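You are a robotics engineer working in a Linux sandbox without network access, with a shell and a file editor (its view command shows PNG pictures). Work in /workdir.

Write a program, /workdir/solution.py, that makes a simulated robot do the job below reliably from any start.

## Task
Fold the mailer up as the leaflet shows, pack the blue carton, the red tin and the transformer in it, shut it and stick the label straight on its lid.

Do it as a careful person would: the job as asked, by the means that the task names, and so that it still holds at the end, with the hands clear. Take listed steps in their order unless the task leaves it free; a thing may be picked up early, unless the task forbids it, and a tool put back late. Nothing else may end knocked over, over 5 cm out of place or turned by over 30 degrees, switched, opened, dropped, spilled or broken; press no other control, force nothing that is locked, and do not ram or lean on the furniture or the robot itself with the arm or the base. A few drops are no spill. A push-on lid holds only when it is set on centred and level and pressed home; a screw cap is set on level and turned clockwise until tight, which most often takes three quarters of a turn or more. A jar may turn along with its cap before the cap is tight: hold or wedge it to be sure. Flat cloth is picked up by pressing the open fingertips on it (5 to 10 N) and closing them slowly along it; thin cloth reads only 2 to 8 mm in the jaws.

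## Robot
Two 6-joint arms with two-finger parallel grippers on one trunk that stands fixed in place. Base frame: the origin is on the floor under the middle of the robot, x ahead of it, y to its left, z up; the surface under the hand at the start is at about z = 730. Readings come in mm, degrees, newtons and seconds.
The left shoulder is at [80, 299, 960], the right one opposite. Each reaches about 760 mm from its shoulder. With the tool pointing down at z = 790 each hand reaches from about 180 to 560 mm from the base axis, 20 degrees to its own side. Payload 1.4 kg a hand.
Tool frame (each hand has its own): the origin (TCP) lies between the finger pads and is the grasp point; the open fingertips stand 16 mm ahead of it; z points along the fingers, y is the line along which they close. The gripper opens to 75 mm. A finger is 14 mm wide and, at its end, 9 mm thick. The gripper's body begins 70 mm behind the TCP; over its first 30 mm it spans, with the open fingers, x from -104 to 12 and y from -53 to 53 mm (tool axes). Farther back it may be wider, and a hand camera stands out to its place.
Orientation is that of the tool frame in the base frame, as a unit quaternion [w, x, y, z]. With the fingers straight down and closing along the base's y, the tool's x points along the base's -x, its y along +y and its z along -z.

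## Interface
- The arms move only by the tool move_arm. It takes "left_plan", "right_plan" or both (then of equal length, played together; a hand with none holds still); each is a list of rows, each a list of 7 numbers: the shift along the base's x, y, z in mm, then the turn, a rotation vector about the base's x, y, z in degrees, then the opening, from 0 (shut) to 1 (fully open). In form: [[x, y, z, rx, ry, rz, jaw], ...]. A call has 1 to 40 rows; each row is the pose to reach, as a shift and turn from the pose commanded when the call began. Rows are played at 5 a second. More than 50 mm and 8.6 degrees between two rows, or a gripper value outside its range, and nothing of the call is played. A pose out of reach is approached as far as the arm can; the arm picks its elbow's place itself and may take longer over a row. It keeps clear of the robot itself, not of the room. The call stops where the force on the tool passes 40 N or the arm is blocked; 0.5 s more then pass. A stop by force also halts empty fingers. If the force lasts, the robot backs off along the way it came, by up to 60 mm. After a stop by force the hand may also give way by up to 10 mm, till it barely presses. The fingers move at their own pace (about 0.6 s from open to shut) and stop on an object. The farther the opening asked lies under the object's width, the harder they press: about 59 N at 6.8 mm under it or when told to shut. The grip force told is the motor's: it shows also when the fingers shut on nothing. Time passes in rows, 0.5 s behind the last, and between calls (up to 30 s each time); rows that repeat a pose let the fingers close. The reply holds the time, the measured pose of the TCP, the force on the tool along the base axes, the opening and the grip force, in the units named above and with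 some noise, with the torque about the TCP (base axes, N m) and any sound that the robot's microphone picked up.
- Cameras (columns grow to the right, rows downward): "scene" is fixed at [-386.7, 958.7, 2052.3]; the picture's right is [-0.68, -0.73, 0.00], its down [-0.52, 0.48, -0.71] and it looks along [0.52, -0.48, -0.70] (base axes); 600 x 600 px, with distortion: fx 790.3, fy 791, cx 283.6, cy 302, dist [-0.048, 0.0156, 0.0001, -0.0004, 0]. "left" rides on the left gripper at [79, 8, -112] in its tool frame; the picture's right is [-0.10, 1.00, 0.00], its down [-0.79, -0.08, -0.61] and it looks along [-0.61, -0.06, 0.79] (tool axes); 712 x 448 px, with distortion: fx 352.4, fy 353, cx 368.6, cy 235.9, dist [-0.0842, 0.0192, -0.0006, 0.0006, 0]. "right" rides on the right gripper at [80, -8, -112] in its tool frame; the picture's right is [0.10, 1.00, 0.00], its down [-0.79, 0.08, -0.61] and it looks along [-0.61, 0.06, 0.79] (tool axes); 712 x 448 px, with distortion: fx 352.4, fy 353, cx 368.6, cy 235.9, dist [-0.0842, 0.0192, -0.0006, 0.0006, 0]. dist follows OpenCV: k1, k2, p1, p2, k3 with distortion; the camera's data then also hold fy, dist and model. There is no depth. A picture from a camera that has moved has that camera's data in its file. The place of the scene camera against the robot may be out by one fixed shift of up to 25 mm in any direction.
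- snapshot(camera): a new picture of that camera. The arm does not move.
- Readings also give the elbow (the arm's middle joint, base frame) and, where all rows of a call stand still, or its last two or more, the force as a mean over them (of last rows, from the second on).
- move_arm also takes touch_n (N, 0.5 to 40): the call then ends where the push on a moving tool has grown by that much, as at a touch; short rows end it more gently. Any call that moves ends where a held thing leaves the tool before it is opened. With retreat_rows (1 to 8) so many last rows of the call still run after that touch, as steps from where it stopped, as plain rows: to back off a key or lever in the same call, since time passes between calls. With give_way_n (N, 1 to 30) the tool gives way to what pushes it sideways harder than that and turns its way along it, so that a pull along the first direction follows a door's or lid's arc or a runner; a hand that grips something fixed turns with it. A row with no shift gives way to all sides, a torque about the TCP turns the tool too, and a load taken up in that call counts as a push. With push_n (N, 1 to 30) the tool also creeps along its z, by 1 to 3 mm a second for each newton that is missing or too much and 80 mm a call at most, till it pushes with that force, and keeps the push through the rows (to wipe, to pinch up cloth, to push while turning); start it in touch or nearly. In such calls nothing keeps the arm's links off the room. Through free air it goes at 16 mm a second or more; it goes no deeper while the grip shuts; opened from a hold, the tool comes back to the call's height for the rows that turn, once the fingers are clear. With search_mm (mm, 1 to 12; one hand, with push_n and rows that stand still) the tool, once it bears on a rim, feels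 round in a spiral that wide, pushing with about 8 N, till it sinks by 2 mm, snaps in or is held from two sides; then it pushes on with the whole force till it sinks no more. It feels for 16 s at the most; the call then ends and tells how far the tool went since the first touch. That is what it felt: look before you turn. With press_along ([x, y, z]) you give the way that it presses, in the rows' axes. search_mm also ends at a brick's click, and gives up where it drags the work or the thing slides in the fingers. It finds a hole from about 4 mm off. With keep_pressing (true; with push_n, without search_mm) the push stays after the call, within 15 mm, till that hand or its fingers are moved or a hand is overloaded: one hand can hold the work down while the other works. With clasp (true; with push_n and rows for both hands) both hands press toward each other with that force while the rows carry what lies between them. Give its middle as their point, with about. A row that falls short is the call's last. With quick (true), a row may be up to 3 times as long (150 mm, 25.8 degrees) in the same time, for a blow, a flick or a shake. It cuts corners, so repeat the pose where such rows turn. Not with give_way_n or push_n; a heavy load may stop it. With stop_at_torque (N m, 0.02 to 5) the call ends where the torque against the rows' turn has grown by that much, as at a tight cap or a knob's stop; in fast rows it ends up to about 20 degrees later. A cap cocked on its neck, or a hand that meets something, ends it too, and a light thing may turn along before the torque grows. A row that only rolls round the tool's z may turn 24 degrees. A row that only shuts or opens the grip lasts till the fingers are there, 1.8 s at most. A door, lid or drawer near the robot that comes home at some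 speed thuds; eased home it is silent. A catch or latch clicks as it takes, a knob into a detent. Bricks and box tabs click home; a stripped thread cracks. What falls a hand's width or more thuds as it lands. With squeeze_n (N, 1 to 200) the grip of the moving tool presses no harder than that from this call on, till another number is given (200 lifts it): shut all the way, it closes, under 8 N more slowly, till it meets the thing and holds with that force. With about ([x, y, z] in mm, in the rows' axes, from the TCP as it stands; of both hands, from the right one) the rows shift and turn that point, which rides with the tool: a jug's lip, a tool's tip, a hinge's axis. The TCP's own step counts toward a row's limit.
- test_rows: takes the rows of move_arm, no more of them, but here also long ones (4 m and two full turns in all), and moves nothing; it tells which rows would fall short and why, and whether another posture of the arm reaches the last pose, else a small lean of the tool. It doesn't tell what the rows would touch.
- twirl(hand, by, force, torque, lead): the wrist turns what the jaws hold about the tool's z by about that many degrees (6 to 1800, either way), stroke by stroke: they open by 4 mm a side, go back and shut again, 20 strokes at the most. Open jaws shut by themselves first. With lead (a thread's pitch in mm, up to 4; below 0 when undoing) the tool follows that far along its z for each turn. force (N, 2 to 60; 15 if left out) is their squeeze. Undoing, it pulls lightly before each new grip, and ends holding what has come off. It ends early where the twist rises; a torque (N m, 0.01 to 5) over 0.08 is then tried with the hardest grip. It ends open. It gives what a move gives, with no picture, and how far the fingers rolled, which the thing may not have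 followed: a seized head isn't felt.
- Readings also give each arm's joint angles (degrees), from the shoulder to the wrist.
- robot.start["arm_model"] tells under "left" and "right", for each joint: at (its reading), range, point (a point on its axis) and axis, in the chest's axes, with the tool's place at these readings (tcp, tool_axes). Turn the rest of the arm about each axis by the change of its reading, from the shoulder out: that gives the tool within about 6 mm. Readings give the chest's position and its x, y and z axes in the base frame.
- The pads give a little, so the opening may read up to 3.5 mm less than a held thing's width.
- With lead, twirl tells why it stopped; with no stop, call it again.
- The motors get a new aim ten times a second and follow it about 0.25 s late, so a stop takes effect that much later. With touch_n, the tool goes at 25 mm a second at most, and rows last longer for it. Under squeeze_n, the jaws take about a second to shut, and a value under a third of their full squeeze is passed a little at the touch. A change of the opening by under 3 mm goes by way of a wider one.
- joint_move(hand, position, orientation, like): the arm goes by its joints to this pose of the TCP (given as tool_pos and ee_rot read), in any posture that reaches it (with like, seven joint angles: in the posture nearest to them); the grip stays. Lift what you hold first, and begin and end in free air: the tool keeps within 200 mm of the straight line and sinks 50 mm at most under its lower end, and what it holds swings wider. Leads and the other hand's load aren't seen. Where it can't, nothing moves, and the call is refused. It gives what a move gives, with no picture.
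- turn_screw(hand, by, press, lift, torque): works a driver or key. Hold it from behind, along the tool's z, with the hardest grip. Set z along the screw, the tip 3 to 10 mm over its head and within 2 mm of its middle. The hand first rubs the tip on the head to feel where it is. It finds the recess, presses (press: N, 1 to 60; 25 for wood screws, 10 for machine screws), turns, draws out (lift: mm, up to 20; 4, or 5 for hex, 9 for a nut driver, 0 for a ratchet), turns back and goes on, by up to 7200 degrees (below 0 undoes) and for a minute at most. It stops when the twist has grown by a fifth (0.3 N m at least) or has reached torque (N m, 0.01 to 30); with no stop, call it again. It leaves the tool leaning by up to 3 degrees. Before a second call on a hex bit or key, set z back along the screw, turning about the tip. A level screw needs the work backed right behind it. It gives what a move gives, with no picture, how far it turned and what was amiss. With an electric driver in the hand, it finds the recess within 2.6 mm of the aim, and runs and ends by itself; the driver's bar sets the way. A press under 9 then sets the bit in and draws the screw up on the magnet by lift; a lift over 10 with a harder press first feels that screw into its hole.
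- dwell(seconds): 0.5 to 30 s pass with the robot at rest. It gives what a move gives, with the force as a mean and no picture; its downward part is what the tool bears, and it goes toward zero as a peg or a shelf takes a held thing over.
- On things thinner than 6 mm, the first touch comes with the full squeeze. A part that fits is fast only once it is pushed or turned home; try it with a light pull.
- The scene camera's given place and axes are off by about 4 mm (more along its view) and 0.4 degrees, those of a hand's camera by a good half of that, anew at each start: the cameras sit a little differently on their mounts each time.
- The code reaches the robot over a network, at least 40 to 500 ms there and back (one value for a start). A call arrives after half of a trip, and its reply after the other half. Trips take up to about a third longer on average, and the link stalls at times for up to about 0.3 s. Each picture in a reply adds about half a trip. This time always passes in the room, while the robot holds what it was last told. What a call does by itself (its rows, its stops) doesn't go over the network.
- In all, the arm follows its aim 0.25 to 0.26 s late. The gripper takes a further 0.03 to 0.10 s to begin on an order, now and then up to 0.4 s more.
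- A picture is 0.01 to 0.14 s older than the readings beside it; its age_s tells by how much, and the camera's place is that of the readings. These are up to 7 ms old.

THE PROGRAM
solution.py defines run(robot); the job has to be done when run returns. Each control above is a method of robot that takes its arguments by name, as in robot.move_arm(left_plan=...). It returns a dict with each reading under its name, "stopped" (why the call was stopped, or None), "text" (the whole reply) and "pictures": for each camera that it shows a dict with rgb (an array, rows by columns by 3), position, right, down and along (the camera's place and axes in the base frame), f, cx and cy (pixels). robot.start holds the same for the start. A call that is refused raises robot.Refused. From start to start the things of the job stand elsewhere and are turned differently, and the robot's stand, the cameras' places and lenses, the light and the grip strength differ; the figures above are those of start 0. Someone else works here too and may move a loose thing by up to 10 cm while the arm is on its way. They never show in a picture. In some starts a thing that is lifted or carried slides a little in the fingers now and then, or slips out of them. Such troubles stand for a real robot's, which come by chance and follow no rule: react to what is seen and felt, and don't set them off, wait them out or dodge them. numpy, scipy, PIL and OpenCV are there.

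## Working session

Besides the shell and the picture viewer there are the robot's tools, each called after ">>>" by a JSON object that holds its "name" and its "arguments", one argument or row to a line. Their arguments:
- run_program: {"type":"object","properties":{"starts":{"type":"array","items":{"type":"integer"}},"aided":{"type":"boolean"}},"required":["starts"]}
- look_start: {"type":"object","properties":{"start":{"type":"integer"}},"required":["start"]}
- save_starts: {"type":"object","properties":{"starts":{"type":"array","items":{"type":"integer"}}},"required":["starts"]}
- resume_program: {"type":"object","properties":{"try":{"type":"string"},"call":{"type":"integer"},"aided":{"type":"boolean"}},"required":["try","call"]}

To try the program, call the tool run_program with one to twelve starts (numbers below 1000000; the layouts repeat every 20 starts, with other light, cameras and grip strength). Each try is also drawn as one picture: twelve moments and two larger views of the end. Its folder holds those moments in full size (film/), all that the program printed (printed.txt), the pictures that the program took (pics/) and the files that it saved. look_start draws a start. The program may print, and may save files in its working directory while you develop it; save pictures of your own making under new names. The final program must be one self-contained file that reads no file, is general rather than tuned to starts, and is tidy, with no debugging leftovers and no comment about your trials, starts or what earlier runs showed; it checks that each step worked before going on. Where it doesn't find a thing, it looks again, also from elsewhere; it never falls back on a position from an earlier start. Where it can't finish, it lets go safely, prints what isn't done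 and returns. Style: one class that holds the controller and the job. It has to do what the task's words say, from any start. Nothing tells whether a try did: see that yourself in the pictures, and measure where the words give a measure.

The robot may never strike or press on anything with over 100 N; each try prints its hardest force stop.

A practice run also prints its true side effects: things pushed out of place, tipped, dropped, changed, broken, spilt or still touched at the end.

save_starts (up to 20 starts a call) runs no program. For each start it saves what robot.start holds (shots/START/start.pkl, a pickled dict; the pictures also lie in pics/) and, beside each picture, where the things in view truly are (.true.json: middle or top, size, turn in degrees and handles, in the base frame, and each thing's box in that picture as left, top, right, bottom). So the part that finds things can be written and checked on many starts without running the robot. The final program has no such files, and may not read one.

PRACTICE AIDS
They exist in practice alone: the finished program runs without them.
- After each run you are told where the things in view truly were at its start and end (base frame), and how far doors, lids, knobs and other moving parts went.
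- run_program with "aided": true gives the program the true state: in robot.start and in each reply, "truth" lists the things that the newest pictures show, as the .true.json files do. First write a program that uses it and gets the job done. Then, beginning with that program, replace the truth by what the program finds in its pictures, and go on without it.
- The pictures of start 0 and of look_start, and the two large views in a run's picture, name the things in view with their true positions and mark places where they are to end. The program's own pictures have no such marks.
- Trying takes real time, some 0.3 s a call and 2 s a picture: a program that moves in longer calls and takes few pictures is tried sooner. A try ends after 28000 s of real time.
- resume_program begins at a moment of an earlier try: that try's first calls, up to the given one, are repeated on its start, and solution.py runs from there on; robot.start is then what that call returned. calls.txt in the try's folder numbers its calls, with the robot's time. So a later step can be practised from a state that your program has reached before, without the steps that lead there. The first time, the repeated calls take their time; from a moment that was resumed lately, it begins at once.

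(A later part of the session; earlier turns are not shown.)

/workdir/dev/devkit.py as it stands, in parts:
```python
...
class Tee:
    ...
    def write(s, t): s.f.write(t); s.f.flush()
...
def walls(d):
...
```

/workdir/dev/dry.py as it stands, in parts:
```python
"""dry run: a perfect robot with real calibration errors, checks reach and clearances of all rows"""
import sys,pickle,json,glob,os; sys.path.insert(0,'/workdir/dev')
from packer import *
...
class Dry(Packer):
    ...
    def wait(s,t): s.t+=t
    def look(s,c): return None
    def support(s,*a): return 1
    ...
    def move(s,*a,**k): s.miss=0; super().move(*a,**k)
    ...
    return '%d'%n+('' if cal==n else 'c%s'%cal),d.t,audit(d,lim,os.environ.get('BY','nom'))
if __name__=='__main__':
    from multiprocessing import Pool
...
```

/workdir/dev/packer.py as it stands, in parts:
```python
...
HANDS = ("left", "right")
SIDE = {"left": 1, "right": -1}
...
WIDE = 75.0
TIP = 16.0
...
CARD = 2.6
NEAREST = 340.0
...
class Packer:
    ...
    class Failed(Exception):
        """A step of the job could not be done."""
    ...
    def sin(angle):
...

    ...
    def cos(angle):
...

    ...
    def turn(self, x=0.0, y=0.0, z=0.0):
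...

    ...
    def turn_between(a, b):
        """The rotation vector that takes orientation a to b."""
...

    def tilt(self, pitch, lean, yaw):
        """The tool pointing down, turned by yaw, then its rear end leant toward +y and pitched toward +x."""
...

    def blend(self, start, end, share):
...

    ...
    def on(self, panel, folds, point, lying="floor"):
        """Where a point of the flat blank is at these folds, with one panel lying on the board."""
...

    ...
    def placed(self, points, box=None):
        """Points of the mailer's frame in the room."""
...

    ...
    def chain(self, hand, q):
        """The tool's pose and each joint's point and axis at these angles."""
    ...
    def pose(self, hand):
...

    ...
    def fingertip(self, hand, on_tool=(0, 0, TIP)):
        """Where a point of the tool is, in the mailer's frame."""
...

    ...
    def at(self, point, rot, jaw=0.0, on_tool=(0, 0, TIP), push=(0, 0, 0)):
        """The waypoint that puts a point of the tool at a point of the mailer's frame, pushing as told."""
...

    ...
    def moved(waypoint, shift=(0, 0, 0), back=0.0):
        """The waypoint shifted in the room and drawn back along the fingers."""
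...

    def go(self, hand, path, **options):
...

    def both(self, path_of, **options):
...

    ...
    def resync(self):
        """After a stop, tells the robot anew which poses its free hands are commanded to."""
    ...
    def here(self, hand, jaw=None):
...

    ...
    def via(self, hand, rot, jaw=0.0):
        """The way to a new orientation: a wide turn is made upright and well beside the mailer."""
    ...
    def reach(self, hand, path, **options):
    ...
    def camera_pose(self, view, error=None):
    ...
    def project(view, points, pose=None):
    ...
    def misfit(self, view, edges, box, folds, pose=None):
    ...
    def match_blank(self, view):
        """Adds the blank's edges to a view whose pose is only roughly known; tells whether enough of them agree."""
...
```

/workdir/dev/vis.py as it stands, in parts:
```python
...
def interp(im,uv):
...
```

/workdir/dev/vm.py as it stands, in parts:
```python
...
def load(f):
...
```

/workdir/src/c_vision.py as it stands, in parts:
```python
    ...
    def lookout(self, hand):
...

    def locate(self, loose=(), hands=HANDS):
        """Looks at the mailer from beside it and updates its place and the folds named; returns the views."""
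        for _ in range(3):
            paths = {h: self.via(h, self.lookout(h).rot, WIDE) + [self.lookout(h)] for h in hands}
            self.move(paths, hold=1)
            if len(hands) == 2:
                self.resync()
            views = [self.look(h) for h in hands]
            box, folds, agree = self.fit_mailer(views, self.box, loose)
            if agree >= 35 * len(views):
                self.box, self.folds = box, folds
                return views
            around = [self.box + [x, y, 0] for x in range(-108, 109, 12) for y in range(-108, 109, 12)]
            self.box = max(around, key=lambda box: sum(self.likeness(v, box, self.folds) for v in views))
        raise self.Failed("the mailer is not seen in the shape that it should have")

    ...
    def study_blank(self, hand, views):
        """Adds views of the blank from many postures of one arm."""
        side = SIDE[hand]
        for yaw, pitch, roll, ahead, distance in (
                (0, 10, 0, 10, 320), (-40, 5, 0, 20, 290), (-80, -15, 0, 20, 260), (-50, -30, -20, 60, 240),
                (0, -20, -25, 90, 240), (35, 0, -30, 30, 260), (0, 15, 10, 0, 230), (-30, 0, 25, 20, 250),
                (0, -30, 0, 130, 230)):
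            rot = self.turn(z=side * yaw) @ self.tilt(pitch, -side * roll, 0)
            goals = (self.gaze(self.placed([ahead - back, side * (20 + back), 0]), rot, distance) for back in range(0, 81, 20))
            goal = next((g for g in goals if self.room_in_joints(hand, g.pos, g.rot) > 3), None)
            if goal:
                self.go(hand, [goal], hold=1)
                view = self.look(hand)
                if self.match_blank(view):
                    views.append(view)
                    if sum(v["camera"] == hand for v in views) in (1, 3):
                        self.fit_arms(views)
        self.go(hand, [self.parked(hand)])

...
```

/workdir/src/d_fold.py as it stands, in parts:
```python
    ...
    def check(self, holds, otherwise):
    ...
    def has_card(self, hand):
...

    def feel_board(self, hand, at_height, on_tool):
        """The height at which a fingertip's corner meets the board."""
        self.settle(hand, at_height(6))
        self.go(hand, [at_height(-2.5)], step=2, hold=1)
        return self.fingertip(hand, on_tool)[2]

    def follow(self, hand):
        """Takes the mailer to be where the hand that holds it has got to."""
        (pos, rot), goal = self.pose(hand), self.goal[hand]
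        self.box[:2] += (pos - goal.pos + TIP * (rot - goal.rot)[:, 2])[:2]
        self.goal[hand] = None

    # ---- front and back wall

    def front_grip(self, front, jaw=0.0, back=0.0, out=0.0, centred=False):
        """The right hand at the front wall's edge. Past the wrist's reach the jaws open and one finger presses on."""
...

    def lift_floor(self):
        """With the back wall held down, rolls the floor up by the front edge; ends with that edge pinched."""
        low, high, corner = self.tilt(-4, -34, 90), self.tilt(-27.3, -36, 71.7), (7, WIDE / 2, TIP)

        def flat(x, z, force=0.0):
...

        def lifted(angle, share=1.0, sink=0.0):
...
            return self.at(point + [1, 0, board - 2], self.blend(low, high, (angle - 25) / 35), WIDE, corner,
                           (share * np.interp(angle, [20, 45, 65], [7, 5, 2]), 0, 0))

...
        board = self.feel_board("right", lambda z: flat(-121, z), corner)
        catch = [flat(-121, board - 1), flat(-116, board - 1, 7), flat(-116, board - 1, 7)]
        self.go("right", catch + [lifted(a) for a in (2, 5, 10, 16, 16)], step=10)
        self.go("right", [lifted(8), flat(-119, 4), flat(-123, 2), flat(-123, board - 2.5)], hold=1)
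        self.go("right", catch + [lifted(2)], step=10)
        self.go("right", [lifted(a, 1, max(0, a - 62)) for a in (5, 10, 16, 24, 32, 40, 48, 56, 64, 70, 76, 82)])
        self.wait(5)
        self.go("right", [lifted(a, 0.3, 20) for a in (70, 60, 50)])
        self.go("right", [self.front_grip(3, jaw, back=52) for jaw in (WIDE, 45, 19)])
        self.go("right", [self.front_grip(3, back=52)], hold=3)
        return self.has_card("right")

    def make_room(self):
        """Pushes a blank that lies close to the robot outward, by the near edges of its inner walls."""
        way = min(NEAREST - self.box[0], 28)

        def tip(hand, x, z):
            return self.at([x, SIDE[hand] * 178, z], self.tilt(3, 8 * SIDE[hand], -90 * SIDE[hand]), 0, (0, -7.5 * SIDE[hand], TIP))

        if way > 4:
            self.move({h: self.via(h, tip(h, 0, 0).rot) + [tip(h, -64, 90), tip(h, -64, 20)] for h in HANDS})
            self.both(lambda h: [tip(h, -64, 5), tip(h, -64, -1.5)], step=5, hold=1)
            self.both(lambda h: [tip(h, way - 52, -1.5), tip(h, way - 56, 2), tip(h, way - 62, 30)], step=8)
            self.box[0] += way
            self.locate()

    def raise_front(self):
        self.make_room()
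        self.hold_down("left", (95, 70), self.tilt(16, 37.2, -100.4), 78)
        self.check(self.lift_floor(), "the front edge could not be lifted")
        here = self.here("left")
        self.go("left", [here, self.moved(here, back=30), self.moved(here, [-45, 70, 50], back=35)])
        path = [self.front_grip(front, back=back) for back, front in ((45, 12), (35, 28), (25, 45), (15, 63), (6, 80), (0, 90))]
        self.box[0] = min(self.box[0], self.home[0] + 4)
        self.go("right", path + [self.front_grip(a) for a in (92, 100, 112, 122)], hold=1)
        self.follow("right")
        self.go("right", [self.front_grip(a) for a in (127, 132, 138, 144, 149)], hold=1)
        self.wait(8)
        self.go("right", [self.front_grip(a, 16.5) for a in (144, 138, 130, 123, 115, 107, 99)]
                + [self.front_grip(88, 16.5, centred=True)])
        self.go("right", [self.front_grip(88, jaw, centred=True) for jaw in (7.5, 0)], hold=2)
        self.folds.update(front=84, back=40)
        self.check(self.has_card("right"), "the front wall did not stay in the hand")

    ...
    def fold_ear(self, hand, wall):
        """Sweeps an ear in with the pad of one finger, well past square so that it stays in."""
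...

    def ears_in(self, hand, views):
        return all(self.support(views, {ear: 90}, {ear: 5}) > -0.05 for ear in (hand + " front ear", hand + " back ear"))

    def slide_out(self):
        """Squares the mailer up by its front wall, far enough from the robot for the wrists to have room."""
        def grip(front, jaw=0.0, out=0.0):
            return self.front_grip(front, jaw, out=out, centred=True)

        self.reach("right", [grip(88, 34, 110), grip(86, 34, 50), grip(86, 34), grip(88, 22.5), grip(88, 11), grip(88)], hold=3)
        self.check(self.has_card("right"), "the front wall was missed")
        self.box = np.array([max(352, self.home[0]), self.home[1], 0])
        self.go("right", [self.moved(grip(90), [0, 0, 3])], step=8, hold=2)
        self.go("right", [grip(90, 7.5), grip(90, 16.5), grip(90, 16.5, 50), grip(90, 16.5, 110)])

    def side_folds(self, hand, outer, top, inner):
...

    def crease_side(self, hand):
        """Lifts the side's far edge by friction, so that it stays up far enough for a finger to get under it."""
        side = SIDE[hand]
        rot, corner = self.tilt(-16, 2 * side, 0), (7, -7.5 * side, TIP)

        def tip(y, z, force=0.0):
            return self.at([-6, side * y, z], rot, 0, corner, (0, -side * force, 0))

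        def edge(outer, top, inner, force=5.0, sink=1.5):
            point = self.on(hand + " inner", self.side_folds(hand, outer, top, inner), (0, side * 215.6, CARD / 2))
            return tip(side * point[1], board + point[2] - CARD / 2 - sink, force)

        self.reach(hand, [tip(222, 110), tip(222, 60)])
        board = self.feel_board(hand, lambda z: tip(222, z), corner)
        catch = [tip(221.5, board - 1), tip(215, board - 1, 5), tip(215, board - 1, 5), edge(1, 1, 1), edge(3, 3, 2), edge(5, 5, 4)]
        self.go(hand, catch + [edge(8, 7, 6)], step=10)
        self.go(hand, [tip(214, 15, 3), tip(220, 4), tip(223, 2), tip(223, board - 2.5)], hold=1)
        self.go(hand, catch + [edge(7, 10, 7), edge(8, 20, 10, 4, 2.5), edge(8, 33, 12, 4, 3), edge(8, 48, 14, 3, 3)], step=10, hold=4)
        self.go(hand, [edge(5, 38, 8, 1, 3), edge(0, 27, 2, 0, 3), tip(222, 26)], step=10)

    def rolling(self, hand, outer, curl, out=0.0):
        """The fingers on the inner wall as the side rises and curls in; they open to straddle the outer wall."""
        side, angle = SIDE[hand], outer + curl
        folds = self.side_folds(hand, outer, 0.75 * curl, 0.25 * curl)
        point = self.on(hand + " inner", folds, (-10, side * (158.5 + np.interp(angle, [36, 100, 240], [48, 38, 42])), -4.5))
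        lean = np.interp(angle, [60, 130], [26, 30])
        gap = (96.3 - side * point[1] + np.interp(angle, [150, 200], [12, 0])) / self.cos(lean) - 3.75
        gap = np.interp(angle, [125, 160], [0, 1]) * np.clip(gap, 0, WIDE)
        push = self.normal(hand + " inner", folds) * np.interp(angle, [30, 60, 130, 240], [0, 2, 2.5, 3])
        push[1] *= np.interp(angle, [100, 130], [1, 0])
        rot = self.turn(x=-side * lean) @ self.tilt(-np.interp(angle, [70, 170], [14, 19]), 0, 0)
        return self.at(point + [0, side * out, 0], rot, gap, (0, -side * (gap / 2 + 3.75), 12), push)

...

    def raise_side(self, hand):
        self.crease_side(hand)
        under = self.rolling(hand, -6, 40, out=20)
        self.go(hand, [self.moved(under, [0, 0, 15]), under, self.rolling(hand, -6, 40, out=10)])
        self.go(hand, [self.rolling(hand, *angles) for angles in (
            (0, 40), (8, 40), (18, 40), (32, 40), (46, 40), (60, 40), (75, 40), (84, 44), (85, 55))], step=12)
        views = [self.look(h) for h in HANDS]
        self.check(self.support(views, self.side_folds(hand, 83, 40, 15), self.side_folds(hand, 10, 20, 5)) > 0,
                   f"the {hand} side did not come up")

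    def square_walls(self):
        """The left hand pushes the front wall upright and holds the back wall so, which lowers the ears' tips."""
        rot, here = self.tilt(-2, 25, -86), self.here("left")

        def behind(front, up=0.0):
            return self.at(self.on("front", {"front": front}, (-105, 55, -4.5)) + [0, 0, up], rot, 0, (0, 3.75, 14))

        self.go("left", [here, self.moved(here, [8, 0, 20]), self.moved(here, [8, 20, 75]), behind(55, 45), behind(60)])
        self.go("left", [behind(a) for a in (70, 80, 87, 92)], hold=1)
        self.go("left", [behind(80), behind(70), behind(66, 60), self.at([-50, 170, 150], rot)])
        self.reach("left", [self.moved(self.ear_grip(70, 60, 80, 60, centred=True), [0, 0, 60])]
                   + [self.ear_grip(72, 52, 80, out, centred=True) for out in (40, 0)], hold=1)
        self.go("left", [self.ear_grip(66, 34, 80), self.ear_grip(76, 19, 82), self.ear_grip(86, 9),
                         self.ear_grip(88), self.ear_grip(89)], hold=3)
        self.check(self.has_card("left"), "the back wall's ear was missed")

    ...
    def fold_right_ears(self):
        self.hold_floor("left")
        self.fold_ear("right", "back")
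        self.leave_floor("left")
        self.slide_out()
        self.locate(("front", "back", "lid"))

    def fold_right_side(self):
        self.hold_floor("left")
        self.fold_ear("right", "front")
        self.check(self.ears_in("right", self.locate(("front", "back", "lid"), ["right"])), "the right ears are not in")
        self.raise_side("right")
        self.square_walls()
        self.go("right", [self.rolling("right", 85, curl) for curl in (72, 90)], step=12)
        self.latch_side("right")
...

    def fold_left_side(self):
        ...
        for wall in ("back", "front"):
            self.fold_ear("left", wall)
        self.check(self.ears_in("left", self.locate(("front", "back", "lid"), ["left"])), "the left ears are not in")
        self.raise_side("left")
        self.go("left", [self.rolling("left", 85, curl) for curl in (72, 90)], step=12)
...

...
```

>>> {"name": "run_program", "arguments": {
  "starts": [0,13,6],
  "aided": true
}}

```text
start 0: the program ran to its end; ended at 158 s after 76 calls; force stops 0; side effects: none; picture: runs/091_start0/film.png
truly, at the start (base frame, mm): mailer middle [377.0, 174.0, 742.0], turned -91.0 degrees; blue carton middle [608.0, 436.0, 752.0], turned -58.0 degrees; mailer inside top [381.0, 174.0, 744.0], turned -91.0 degrees; red tin middle [494.0, 436.0, 751.0], turned -180.0 degrees; transformer middle [636.0, 305.0, 752.0], turned -98.0 degrees; label middle [542.0, -103.0, 816.0], turned -91.0 degrees; mailer left front ear middle [292.0, 291.0, 742.0], turned to -0.0 degrees (shut 90.0, open 0.0); mailer right front ear middle [289.0, 59.0, 742.0], turned to -0.0 degrees (shut 90.0, open 0.0); mailer right wall top middle [375.0, 19.0, 742.0], turned to -0.0 degrees (shut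 90.0, open 0.0); mailer left outer wall middle [379.0, 296.0, 742.0], turned to 0.0 degrees (shut 90.0, open 0.0); mailer right inner wall middle [375.0, -13.0, 742.0], turned to -0.0 degrees (shut 90.0, open 0.0); mailer front wall middle [290.0, 175.0, 742.0], turned to 0.0 degrees (shut 90.0, open 0.0); mailer right outer wall middle [376.0, 51.0, 742.0], turned to 0.0 degrees (shut 90.0, open 0.0); mailer left wall top middle [379.0, 329.0, 742.0], turned to -0.0 degrees (shut 90.0, open 0.0); mailer left inner wall middle [379.0, 361.0, 742.0], turned to -0.0 degrees (shut 90.0, open 0.0); mailer left back ear middle [465.0, 289.0, 742.0], turned to 0.0 degrees (shut 90.0, open 0.0)
truly, at the end (base frame, mm): mailer middle [377.0, 174.0, 742.0], turned -91.0 degrees; blue carton middle [608.0, 436.0, 752.0], turned -58.0 degrees; mailer inside top [381.0, 174.0, 744.0], turned -91.0 degrees; red tin middle [494.0, 436.0, 751.0], turned -180.0 degrees; transformer middle [636.0, 305.0, 752.0], turned -98.0 degrees; label middle [542.0, -103.0, 816.0], turned -91.0 degrees; mailer left front ear middle [292.0, 291.0, 742.0], turned to -0.0 degrees (shut 90.0, open 0.0); mailer left inner wall middle [379.0, 361.0, 742.0], turned to -0.0 degrees (shut 90.0, open 0.0); mailer left wall top middle [379.0, 329.0, 742.0], turned to -0.0 degrees (shut 90.0, open 0.0); mailer left outer wall middle [379.0, 296.0, 742.0], turned to 0.0 degrees (shut 90.0, open 0.0); mailer front wall middle [290.0, 175.0, 742.0], turned to 0.0 degrees (shut 90.0, open 0.0); mailer left back ear middle [465.0, 289.0, 742.0], turned to 0.0 degrees (shut 90.0, open 0.0); packing board middle [447.0, 173.0, 735.0], turned -91.0 degrees; mailer back wall middle [465.0, 173.0, 742.0], turned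 to -0.0 degrees (shut 90.0, open 0.0); mailer right front ear middle [289.0, 59.0, 742.0], turned to -0.0 degrees (shut 90.0, open 0.0); mailer left lid wing middle [554.0, 275.0, 742.0], turned to 0.0 degrees (shut 90.0, open 0.0)
truly, parts that move: mailer left front ear turns from 90 (shut) to 0 (open) degrees: -0 at the start, -0 to -0 on the way, -0 at the end; mailer right front ear turns from 90 (shut) to 0 (open) degrees: -0 at the start, -0 to -0 on the way, -0 at the end; mailer right wall top turns from 90 (shut) to 0 (open) degrees: -0 at the start, -0 to -0 on the way, -0 at the end; mailer left outer wall turns from 90 (shut) to 0 (open) degrees: 0 at the start, 0 to 0 on the way, 0 at the end; mailer right inner wall turns from 90 (shut) to 0 (open) degrees: -0 at the start, -0 to -0 on the way, -0 at the end; mailer front wall turns from 90 (shut) to 0 (open) degrees: 0 at the start, 0 to 0 on the way, 0 at the end; mailer right outer wall turns from 90 (shut) to 0 (open) degrees: 0 at the start, 0 to 0 on the way, 0 at the end; mailer left wall top turns from 90 (shut) to 0 (open) degrees: -0 at the start, -0 to -0 on the way, -0 at the end

start 13: the program ran to its end; ended at 161 s after 87 calls; force stops 0; side effects: none; picture: runs/091_start13/film.png
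truly, at the start (base frame, mm): mailer middle [374.0, 115.0, 742.0], turned -90.0 degrees; blue carton middle [670.0, 416.0, 749.0], turned -171.0 degrees; mailer inside top [378.0, 115.0, 744.0], turned -90.0 degrees; red tin middle [514.0, 347.0, 751.0], turned 151.0 degrees; transformer middle [449.0, 460.0, 752.0], turned 171.0 degrees; label middle [542.0, -160.0, 816.0], turned -90.0 degrees; mailer right front ear middle [287.0, -1.0, 742.0], turned to -0.0 degrees (shut 90.0, open 0.0); mailer right outer wall middle [374.0, -8.0, 742.0], turned to 0.0 degrees (shut 90.0, open 0.0); mailer right wall top middle [374.0, -40.0, 742.0], turned to -0.0 degrees (shut 90.0, open 0.0); mailer front wall middle [286.0, 115.0, 742.0], turned to 0.0 degrees (shut 90.0, open 0.0); mailer right inner wall middle [374.0, -72.0, 742.0], turned to -0.0 degrees (shut 90.0, open 0.0); mailer right back ear middle [461.0, -1.0, 742.0], turned to 0.0 degrees (shut 90.0, open 0.0); mailer left front ear middle [287.0, 231.0, 742.0], turned to -0.0 degrees (shut 90.0, open 0.0); mailer left wall top middle [374.0, 270.0, 742.0], turned to -0.0 degrees (shut 90.0, open 0.0); mailer left inner wall middle [374.0, 302.0, 742.0], turned to -0.0 degrees (shut 90.0, open 0.0); packing board middle [444.0, 115.0, 735.0], turned -90.0 degrees
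truly, at the end (base frame, mm): mailer middle [374.0, 115.0, 742.0], turned -90.0 degrees; blue carton middle [670.0, 416.0, 749.0], turned -171.0 degrees; mailer inside top [378.0, 115.0, 744.0], turned -90.0 degrees; red tin middle [514.0, 347.0, 751.0], turned 151.0 degrees; transformer middle [449.0, 460.0, 752.0], turned 171.0 degrees; label middle [542.0, -160.0, 816.0], turned -90.0 degrees; mailer left inner wall middle [374.0, 302.0, 742.0], turned to -0.0 degrees (shut 90.0, open 0.0); mailer left front ear middle [287.0, 231.0, 742.0], turned to -0.0 degrees (shut 90.0, open 0.0); mailer left wall top middle [374.0, 270.0, 742.0], turned to -0.0 degrees (shut 90.0, open 0.0); mailer left outer wall middle [374.0, 237.0, 742.0], turned to 0.0 degrees (shut 90.0, open 0.0); mailer left back ear middle [461.0, 231.0, 742.0], turned to 0.0 degrees (shut 90.0, open 0.0); mailer right inner wall middle [374.0, -72.0, 742.0], turned to -0.0 degrees (shut 90.0, open 0.0); mailer front wall middle [286.0, 115.0, 742.0], turned to 0.0 degrees (shut 90.0, open 0.0); mailer right wall top middle [374.0, -40.0, 742.0], turned to -0.0 degrees (shut 90.0, open 0.0); mailer right front ear middle [287.0, -1.0, 742.0], turned to -0.0 degrees (shut 90.0, open 0.0); packing board middle [444.0, 115.0, 735.0], turned -90.0 degrees
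truly, parts that move: mailer right front ear turns from 90 (shut) to 0 (open) degrees: -0 at the start, -0 to -0 on the way, -0 at the end; mailer right outer wall turns from 90 (shut) to 0 (open) degrees: 0 at the start, 0 to 0 on the way, 0 at the end; mailer right wall top turns from 90 (shut) to 0 (open) degrees: -0 at the start, -0 to -0 on the way, -0 at the end; mailer front wall turns from 90 (shut) to 0 (open) degrees: 0 at the start, 0 to 0 on the way, 0 at the end; mailer right inner wall turns from 90 (shut) to 0 (open) degrees: -0 at the start, -0 to -0 on the way, -0 at the end; mailer right back ear turns from 90 (shut) to 0 (open) degrees: 0 at the start, 0 to 0 on the way, 0 at the end; mailer left front ear turns from 90 (shut) to 0 (open) degrees: -0 at the start, -0 to -0 on the way, -0 at the end; mailer left wall top turns from 90 (shut) to 0 (open) degrees: -0 at the start, -0 to -0 on the way, -0 at the end

start 6: the program ran to its end; ended at 158 s after 94 calls; force stops 0; side effects: none; picture: runs/091_start6/film.png
truly, at the start (base frame, mm): mailer middle [316.0, 61.0, 742.0], turned -90.0 degrees; blue carton middle [512.0, 385.0, 752.0], turned -6.0 degrees; mailer inside top [320.0, 61.0, 744.0], turned -90.0 degrees; red tin middle [590.0, 329.0, 751.0], turned -90.0 degrees; transformer middle [587.0, 255.0, 752.0], turned -58.0 degrees; label middle [486.0, -213.0, 816.0], turned -90.0 degrees; mailer right front ear middle [230.0, -56.0, 742.0], turned to -0.0 degrees (shut 90.0, open 0.0); mailer left inner wall middle [315.0, 247.0, 742.0], turned to 0.0 degrees (shut 90.0, open 0.0); mailer right outer wall middle [317.0, -62.0, 742.0], turned to 0.0 degrees (shut 90.0, open 0.0); mailer right wall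 top middle [317.0, -94.0, 742.0], turned to -0.0 degrees (shut 90.0, open 0.0); mailer left wall top middle [315.0, 215.0, 742.0], turned to -0.0 degrees (shut 90.0, open 0.0); mailer right inner wall middle [317.0, -126.0, 742.0], turned to -0.0 degrees (shut 90.0, open 0.0); mailer left outer wall middle [315.0, 183.0, 742.0], turned to -0.0 degrees (shut 90.0, open 0.0); mailer front wall middle [228.0, 60.0, 742.0], turned to 0.0 degrees (shut 90.0, open 0.0); mailer left front ear middle [229.0, 176.0, 742.0], turned to -0.0 degrees (shut 90.0, open 0.0); mailer right back ear middle [403.0, -55.0, 742.0], turned to 0.0 degrees (shut 90.0, open 0.0)
truly, at the end (base frame, mm): mailer middle [316.0, 61.0, 742.0], turned -90.0 degrees; blue carton middle [512.0, 385.0, 752.0], turned -6.0 degrees; mailer inside top [320.0, 61.0, 744.0], turned -90.0 degrees; red tin middle [590.0, 329.0, 751.0], turned -90.0 degrees; transformer middle [587.0, 255.0, 752.0], turned -58.0 degrees; label middle [486.0, -213.0, 816.0], turned -90.0 degrees; mailer left inner wall middle [315.0, 247.0, 742.0], turned to 0.0 degrees (shut 90.0, open 0.0); mailer left wall top middle [315.0, 215.0, 742.0], turned to -0.0 degrees (shut 90.0, open 0.0); mailer right inner wall middle [317.0, -126.0, 742.0], turned to -0.0 degrees (shut 90.0, open 0.0); mailer left front ear middle [229.0, 176.0, 742.0], turned to -0.0 degrees (shut 90.0, open 0.0); mailer left outer wall middle [315.0, 183.0, 742.0], turned to -0.0 degrees (shut 90.0, open 0.0); mailer right wall top middle [317.0, -94.0, 742.0], turned to -0.0 degrees (shut 90.0, open 0.0); mailer left back ear middle [402.0, 177.0, 742.0], turned to 0.0 degrees (shut 90.0, open 0.0); mailer right outer wall middle [317.0, -62.0, 742.0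], turned to 0.0 degrees (shut 90.0, open 0.0); mailer right front ear middle [230.0, -56.0, 742.0], turned to -0.0 degrees (shut 90.0, open 0.0); label feeder middle [524.0, -213.0, 778.0], turned -90.0 degrees
truly, parts that move: mailer right front ear turns from 90 (shut) to 0 (open) degrees: -0 at the start, -0 to -0 on the way, -0 at the end; mailer left inner wall turns from 90 (shut) to 0 (open) degrees: 0 at the start, 0 to 0 on the way, 0 at the end; mailer right outer wall turns from 90 (shut) to 0 (open) degrees: 0 at the start, 0 to 0 on the way, 0 at the end; mailer right wall top turns from 90 (shut) to 0 (open) degrees: -0 at the start, -0 to -0 on the way, -0 at the end; mailer left wall top turns from 90 (shut) to 0 (open) degrees: -0 at the start, -0 to -0 on the way, -0 at the end; mailer right inner wall turns from 90 (shut) to 0 (open) degrees: -0 at the start, -0 to -0 on the way, -0 at the end; mailer left outer wall turns from 90 (shut) to 0 (open) degrees: -0 at the start, -0 to -0 on the way, -0 at the end; mailer front wall turns from 90 (shut) to 0 (open) degrees: 0 at the start, 0 to 0 on the way, 0 at the end
```

```bash
cd /workdir; cat > dev/cal2.py <<'E'
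import sys,time; sys.path.insert(0,'/workdir/dev')
from dry import *
import vm
def get(n):
    d=Dry(n); D=pickle.load(open(f'/workdir/runs/091_start{n}/step1.pkl' if os.path.exists(f'/workdir/runs/091_start{n}/step1.pkl') else f'/workdir/runs/091_start{n}/step0.pkl','rb')); d.error=D['error']; d.box=D['box']
    V=[]
    for f in sorted(glob.glob(f'/workdir/runs/091_start{n}/views/*.pkl')):
        v=vm.load(f); v['pos'],v['rot']=d.camera_pose(v)
        if d.match_blank(v): v['cal']=v['caller'][:5]=='study'; V.append(v)
    return d,V
def grav(d,h,q):
    pos,rot,P,A=d.chain(h,q); com=pos+rot@[-35,0,-110]; g=np.array([0,0,-1.])
    t=np.cross(com-P,g)*1.0
    t[:5]+=np.cross(P[4]-P[:5],g)*.5; t[:4]+=np.cross(P[3]-P[:4],g)*.5; t[:2]+=np.cross(P[2]-P[:2],g)*1.5
    return np.sum(t*A,1)/np.array([500,500,500,150,100,50])
def feats(d,v,kind):
    q=v['q']; h=v['camera']; F=[]
    if 'g' in kind: F.append(grav(d,h,q))
    if 'b' in kind: F.append(np.tanh(grav(d,h,q)*8))
    if 's' in kind: F.append(q-d.model[h]['range'].mean(1))
    if 'h' in kind: F+= [np.sin(2*q),np.cos(2*q)]
    return np.array(F).reshape(-1,6)
def fit(d,V,kind,train):
    for v in V: v['F']=feats(d,v,kind)
    m=len(V[0]['F']); N=21+6*m
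    spread=np.r_[np.repeat([0.4,3,8,0.3,1.5,0.25,3],3),np.full(6*m,.5)]; prior=np.r_[spread,spread,100,100,30]; c=np.r_[np.zeros(2*N),d.box]
    def res(x,v):
        e=x[:N] if v['camera']=='left' else x[N:2*N]; E=e[:21].copy(); E[:6]+=np.sum(e[21:].reshape(m,6)*v['F'],0)
        _,p,f,a=v['edges']; return np.sum((d.project(v,d.placed(p,x[2*N:]),d.camera_pose(v,E))-f)*a,1)/np.sqrt(len(p))
    x0=c.copy(); x0[:21]=d.error['left']; x0[N:N+21]=d.error['right']
    r=least_squares(lambda x:np.concatenate([res(x,v) for v in V if train(v)]+[.25*(x-c)/prior]),x0,x_scale=prior,max_nfev=10)
    R=np.array([np.linalg.norm(res(r.x,v)) for v in V]); cal=np.array([v['cal'] for v in V])
    return R,cal,r.x[:N],r.x[N:2*N]
def one(n):
    d,V=get(n); out=['%d: %d views'%(n,len(V))]
    fl=[]
    for v in V:
        f=least_squares(lambda x:d.misfit(v,v['edges'],d.box,{},(v['pos']+x[:3],d.turn(*x[3:])@v['rot'])),np.zeros(6)); fl.append(np.sqrt(np.mean(f.fun**2)))
    out.append('floor %.2f'%np.mean(fl))
    for kind in ('','g','b','s','gs','gbsh'):
        for nm,tr in(('cal',lambda v:v['cal']),('all',lambda v:True)):
            R,cal,a,b=fit(d,V,kind,tr); out.append('%-4s %s cal %.2f extra %.2f max %.2f'%(kind,nm,np.sqrt(np.mean(R[cal]**2)),np.sqrt(np.mean(R[~cal]**2)),R.max())+(' %s %s'%(np.round(a[21:33],2).tolist(),np.round(b[21:33],2).tolist()) if nm=='all' and len(kind)==1 else ''))
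    return '\n'.join(out)
if __name__=='__main__':
    from multiprocessing import Pool
    for o in Pool(2).map(one,[0,13,6]): print(o)
E
time python3 dev/cal2.py
```

```text
0: 35 views
floor 0.35
     cal cal 0.65 extra 1.25 max 2.33
     all cal 0.79 extra 0.86 max 1.64
g    cal cal 0.60 extra 1.33 max 2.70
g    all cal 0.74 extra 0.84 max 1.63 [-0.0, 0.0, 0.24, 0.28, 0.31, -0.02] [0.0, 0.02, 0.1, 0.48, 0.23, 0.32]
b    cal cal 0.58 extra 1.24 max 2.25
b    all cal 0.73 extra 0.81 max 1.63 [-0.0, 0.21, 0.01, 0.19, 0.11, 0.0] [-0.0, 0.1, 0.16, -0.01, -0.0, 0.26]
s    cal cal 0.56 extra 1.35 max 2.66
s    all cal 0.73 extra 0.81 max 1.68 [0.04, -0.08, -0.16, -0.35, -0.25, -0.14] [0.35, 0.21, 0.11, -0.25, 0.12, -0.05]
gs   cal cal 0.56 extra 1.31 max 2.45
gs   all cal 0.69 extra 0.79 max 1.68
gbsh cal cal 0.45 extra 1.51 max 2.58
gbsh all cal 0.64 extra 0.71 max 1.67
13: 40 views
floor 0.35
     cal cal 0.73 extra 1.37 max 3.17
     all cal 0.94 extra 0.93 max 1.72
g    cal cal 0.61 extra 1.34 max 2.80
g    all cal 0.83 extra 0.88 max 1.57 [0.0, 0.01, 0.62, 0.38, 0.64, 0.12] [0.0, 0.05, 0.07, 0.53, -0.08, 0.5]
b    cal cal 0.63 extra 1.14 max 2.32
b    all cal 0.78 extra 0.79 max 1.36 [0.0, 0.1, -0.07, 0.28, 0.12, 0.01] [0.0, 0.56, 0.1, 0.31, 0.1, 0.1]
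s    cal cal 0.61 extra 1.42 max 3.00
s    all cal 0.86 extra 0.86 max 1.53 [0.04, -0.4, -0.43, -0.55, -0.4, -0.11] [-0.16, -0.29, -0.37, -0.45, -0.04, -0.1]
gs   cal cal 0.59 extra 1.36 max 3.09
gs   all cal 0.81 extra 0.81 max 1.47
gbsh cal cal 0.47 extra 1.55 max 2.98
gbsh all cal 0.66 extra 0.70 max 1.42
6: 42 views
floor 0.34
     cal cal 0.71 extra 1.60 max 3.05
     all cal 1.01 extra 0.96 max 1.81
g    cal cal 0.62 extra 1.50 max 3.07
g    all cal 0.90 extra 0.86 max 1.68 [0.0, 0.12, 0.53, 0.46, 0.39, -0.05] [-0.0, 0.13, 0.39, 0.27, 0.04, 0.82]
b    cal cal 0.61 extra 1.32 max 2.27
b    all cal 0.83 extra 0.79 max 1.61 [0.0, 0.32, 0.28, 0.19, 0.2, -0.05] [-0.0, 0.36, -0.02, 0.26, 0.15, 0.18]
s    cal cal 0.64 extra 1.58 max 3.06
s    all cal 0.93 extra 0.88 max 1.84 [0.17, -0.17, -0.41, -0.57, -0.06, -0.01] [-0.23, -0.41, -0.49, -0.32, -0.09, -0.07]
gs   cal cal 0.60 extra 1.55 max 3.12
gs   all cal 0.88 extra 0.81 max 1.79
gbsh cal cal 0.49 extra 1.87 max 3.91
gbsh all cal 0.69 extra 0.65 max 1.23
real	4m14.547s
user	6m14.889s
sys	0m2.075s
```

```bash
cd /workdir; python3 - <<'E'
p='src/d_fold.py'; s=open(p).read()
def between(a,b,new):
    global s
    i=s.index(a); j=s.index(b,i); s=s[:i]+new+s[j:]
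between('    def feel_board(','    def follow(','''    def feel_board(self, hand, at_height, on_tool):
        """The height at which a fingertip's corner meets the board."""
        self.go(hand, [at_height(6)])
        for z in np.arange(0, -8, -1.5):
            self.go(hand, [at_height(z)], step=2, hold=1)
            if self.state[hand + "_wrist_force"][2] > 4.5:
                break
        return self.fingertip(hand, on_tool)[2]

    def overshoot(self, hand):
        """How far the fingertips stand beyond their waypoint, in the mailer's axes."""
        (pos, rot), goal = self.pose(hand), self.goal[hand]
        return (pos - goal.pos + TIP * (rot - goal.rot)[:, 2]) @ self.turn(z=self.box[2])

''')
between('    def follow(','    # ---- front and back wall','''    def follow(self, hand):
        """Takes the mailer to be where the hand that holds it has got to."""
        self.box[:2] = self.placed(self.overshoot(hand))[:2]
        self.goal[hand] = None

''')
between('    def lift_floor(','    def make_room(','''    def lift_floor(self):
        """With the back wall held down, rolls the floor up by the front edge; ends with that edge pinched.

        A first small lift leaves the edge a little off the board, and tells where it gives under the finger."""
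        low, high, corner = self.tilt(-4, -34, 90), self.tilt(-27.3, -36, 71.7), (7, WIDE / 2, TIP)

        def flat(x, z, force=0.0):
            return self.at([x, 20, z], low, WIDE, corner, (force, 0, 0))

        def lifted(angle, share=1.0, sink=0.0):
            point = self.on("front", {"back": angle, "front": angle / 4}, (sink - 117.5, 20, 0), lying="back")
            return self.at(point + [1 + give * np.interp(angle, [40, 75], [1, 0]), 0, board - 2],
                           self.blend(low, high, (angle - 25) / 35), WIDE, corner,
                           (share * np.interp(angle, [20, 45, 65], [7, 5, 2]), 0, 0))

        self.reach("right", [flat(-110, 70), flat(-121, 30)])
        board, give = self.feel_board("right", lambda z: flat(-121, z), corner), 0
        self.go("right", [flat(-121, board - 1)] + [flat(-116, board - 1, 7)] * 2 + [lifted(a) for a in (2, 5, 10, 16, 16)], step=10)
        give = self.overshoot("right")[0]
        if give > 11:
            self.go("right", [flat(-110, 70)])
            return False
        self.go("right", [lifted(8), flat(-119, 4), flat(-122, 2), flat(-122, board - 2.5)], hold=1)
        self.go("right", [flat(-121, board - 1)] + [flat(give - 116, board - 1, 7)] * 2 + [lifted(a) for a in (2, 5, 10, 16)], step=10)
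        self.go("right", [lifted(a, 1, max(0, a - 62)) for a in (22, 28, 34, 41, 48, 56, 64, 70, 76, 82)])
        self.wait(5)
        self.go("right", [lifted(a, 0.3, 20) for a in (70, 60, 50)])
        self.go("right", [self.front_grip(3, jaw, back=52) for jaw in (WIDE, 45, 19)])
        self.go("right", [self.front_grip(3, back=52)], hold=3)
        return self.has_card("right")

''')
between('    def make_room(','    def raise_front(','''    def make_room(self):
        """Pushes a blank that lies close to the robot outward, by the near edges of its inner walls."""
        way = min(NEAREST - self.box[0], 28)
        corner = {hand: (7, 7.5 * SIDE[hand], TIP) for hand in HANDS}

        def tip(hand, x, z):
            return self.at([x, SIDE[hand] * 185, z], self.tilt(3, 8 * SIDE[hand], -90 * SIDE[hand]), 0, corner[hand])

        if way > 4:
            self.move({h: self.via(h, tip(h, 0, 0).rot) + [tip(h, -62, 90), tip(h, -62, 20)] for h in HANDS})
            board = {h: self.feel_board(h, lambda z: tip(h, -62, z), corner[h]) for h in HANDS}
            self.both(lambda h: [tip(h, -62, board[h]), tip(h, way - 53, board[h]), tip(h, way - 60, 4), tip(h, way - 62, 40)], step=8)
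            self.box[0] += way
            self.locate()

''')
s=s.replace('self.check(self.lift_floor(), "the front edge','self.check(any(self.lift_floor() for _ in range(3)), "the front edge')
between('    def ears_in(','    def slide_out(','''    def secure_ear(self, hand, wall):
        """Folds an ear in, again if need be, till the hand's camera sees that it no longer stands out."""
        ear = f"{hand} {wall} ear"
        for _ in range(3):
            self.fold_ear(hand, wall)
            self.reach(hand, [self.lookout(hand)], hold=1)
            if self.support([self.look(hand)], {ear: 90}, {ear: 5}) > 0:
                return
        raise self.Failed(f"the {ear} did not stay in")

''')
between('    def crease_side(','    def rolling(','''    def crease_side(self, hand):
        """Lifts the side's far edge by friction, so that it stays up far enough for a finger to get under it."""
        side = SIDE[hand]
        rot, corner = self.tilt(-16, 2 * side, 0), (7, -7.5 * side, TIP)

        def tip(y, z, force=0.0):
            return self.at([-6, side * y, z], rot, 0, corner, (0, -side * force, 0))

        def edge(outer, top, inner, force=5.0, sink=1.5):
            point = self.on(hand + " inner", self.side_folds(hand, outer, top, inner), (0, side * 215.6, CARD / 2))
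            return tip(side * point[1] - give, board + point[2] - CARD / 2 - sink, force)

        def catch():
            return [tip(221.5, board - 1)] + [tip(215 - give, board - 1, 5)] * 2 + [edge(1, 1, 1), edge(3, 3, 2), edge(5, 5, 4)]

        self.reach(hand, [tip(222, 110), tip(222, 60)])
        board, give = self.feel_board(hand, lambda z: tip(222, z), corner), 0
        self.go(hand, catch() + [edge(8, 7, 6)], step=10, hold=1)
        give = -side * self.overshoot(hand)[1] - 1.5
        if give > 9:
            return False
        self.go(hand, [tip(214, 15, 3), tip(220, 4), tip(223, 2), tip(223, board - 2.5)], hold=1)
        self.go(hand, catch() + [edge(7, 10, 7), edge(8, 20, 10, 4, 2.5), edge(8, 33, 12, 4, 3), edge(8, 48, 14, 3, 3)], step=10, hold=6)
        self.go(hand, [edge(5, 38, 8, 1, 3), edge(0, 27, 2, 0, 3), tip(222, 26)], step=10)
        return True

''')
between('    def raise_side(','    def square_walls(','''    def raise_side(self, hand):
        """Gets a finger under the side's far edge and carries the side up till its outer wall stands."""
        def low(outer, by, out=0.0):
            return self.moved(self.rolling(hand, outer, 40, out), [0, 0, -by])

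        for _ in range(3):
            if self.crease_side(hand):
                self.go(hand, [low(-6, -10, 22), low(-6, 8, 22), low(-6, 8, 11)])
                self.go(hand, [low(0, 8, 3), low(8, 6), low(18, 4), low(32, 2)] + [self.rolling(hand, *angles) for angles in (
                    (46, 40), (60, 40), (75, 40), (84, 44), (85, 55))], step=12)
                views = [self.look(h) for h in HANDS]
                if self.support(views, self.side_folds(hand, 83, 40, 15), self.side_folds(hand, 10, 20, 5)) > 0:
                    return
            self.go(hand, [self.moved(self.here(hand), [0, 20 * SIDE[hand], 50])])
        raise self.Failed(f"the {hand} side did not come up")

''')
s=s.replace('self.fold_ear("right", "back")','self.secure_ear("right", "back")').replace('''        self.fold_ear("right", "front")
        self.check(self.ears_in("right", self.locate(("front", "back", "lid"), ["right"])), "the right ears are not in")
''','''        self.secure_ear("right", "front")
''').replace('''            self.fold_ear("left", wall)
        self.check(self.ears_in("left", self.locate(("front", "back", "lid"), ["left"])), "the left ears are not in")
''','''            self.secure_ear("left", wall)
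''')
open(p,'w').write(s)
p='src/c_vision.py'; s=open(p).read()
s=s.replace('''        for yaw, pitch, roll, ahead, distance in (
                (0, 10, 0, 10, 320), (-40, 5, 0, 20, 290), (-80, -15, 0, 20, 260), (-50, -30, -20, 60, 240),''','''        for yaw, pitch, roll, ahead, distance in (
                (0, 10, 0, 10, 320), (-40, 5, 0, 20, 290), (-80, -5, 0, 20, 260), (-90, -22, 0, 10, 300), (-90, -45, 10, 20, 290),
                (-50, -30, -20, 60, 240),''')
s=s.replace('''    def locate(self, loose=(), hands=HANDS):''','''    def locate(self, loose=()):''').replace('''            paths = {h: self.via(h, self.lookout(h).rot, WIDE) + [self.lookout(h)] for h in hands}
            self.move(paths, hold=1)
            if len(hands) == 2:
                self.resync()
            views = [self.look(h) for h in hands]''','''            self.both(lambda h: self.via(h, self.lookout(h).rot, WIDE) + [self.lookout(h)], hold=1)
            self.resync()
            views = [self.look(h) for h in HANDS]''')
open(p,'w').write(s)
E
python3 - <<'E'
import sys; sys.path.insert(0,'/workdir/dev')
from dry import *
d=Dry(9)
for h in HANDS:
    s=SIDE[h]; print(h,d.turn_between(d.turn(z=s*-90)@d.tilt(-22,0,0),d.tilt(0,s*22,-90*s)), d.tilt(3,8*s,-90*s)@[7,7.5*s,16])
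E
```

```text
left [ 0.  0. -0.] [  6.6   4.7 -17.2]
right [-0.  0.  0.] [  6.6  -4.7 -17.2]
```

```bash
cd /workdir; ls; ls src dev; wc -l src/*; cat dev/mk.sh; ls runs | tail -15
```

```text
__pycache__
dev
pics
runs
shots
solution.py
src
start0
dev:
__pycache__
base.py
build.sh
cal2.py
core.py
devkit.py
devkit_last.py
devkit_old.py
dry.py
e1.py
e10.py
e11.py
e12.py
e13.py
e14.py
e15.py
e16.py
e17.py
e18.py
e19.py
e2.py
e20.py
e21.py
e22.py
e23.py
e24.py
e25.py
e26.py
e3.py
e4.py
e5.py
e6.py
e7.py
e8.py
e9.py
g1.py
g2.py
geo.py
kin.py
last.sh
mk.sh
mont.py
off.py
offl.py
p1.py
p10.py
p11.py
p12.py
p13.py
p14.py
p15.py
p16.py
p17.py
p18.py
p2.py
p3.py
p4.py
p5.py
p6.py
p7.py
p8.py
p9.py
packer.py
pics.sh
plan.py
tri.py
truthy.py
vis.py
vm.py
wrap.py
x_cal.py
x_data.py
x_fold.py

src:
a_head.py
b_core.py
c_vision.py
d_fold.py
e_pack.py
   77 src/a_head.py
  331 src/b_core.py
  369 src/c_vision.py
  446 src/d_fold.py
  117 src/e_pack.py
 1340 total
#!/bin/bash
# mk.sh [experiment files]: builds solution.py from src/ (+ dev wrapper when files are given)
cd /workdir; cat src/[a-e]_*.py > dev/packer.py
if [ $# -gt 0 ]; then cat dev/packer.py dev/wrap.py "$@" > solution.py; else cp dev/packer.py solution.py; fi; python3 -m py_compile solution.py
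089_start0
089_start13
089_start3
089_start5
089_start6
089_start9
090_start0
090_start13
090_start3
090_start5
090_start6
090_start9
091_start0
091_start13
091_start6
```

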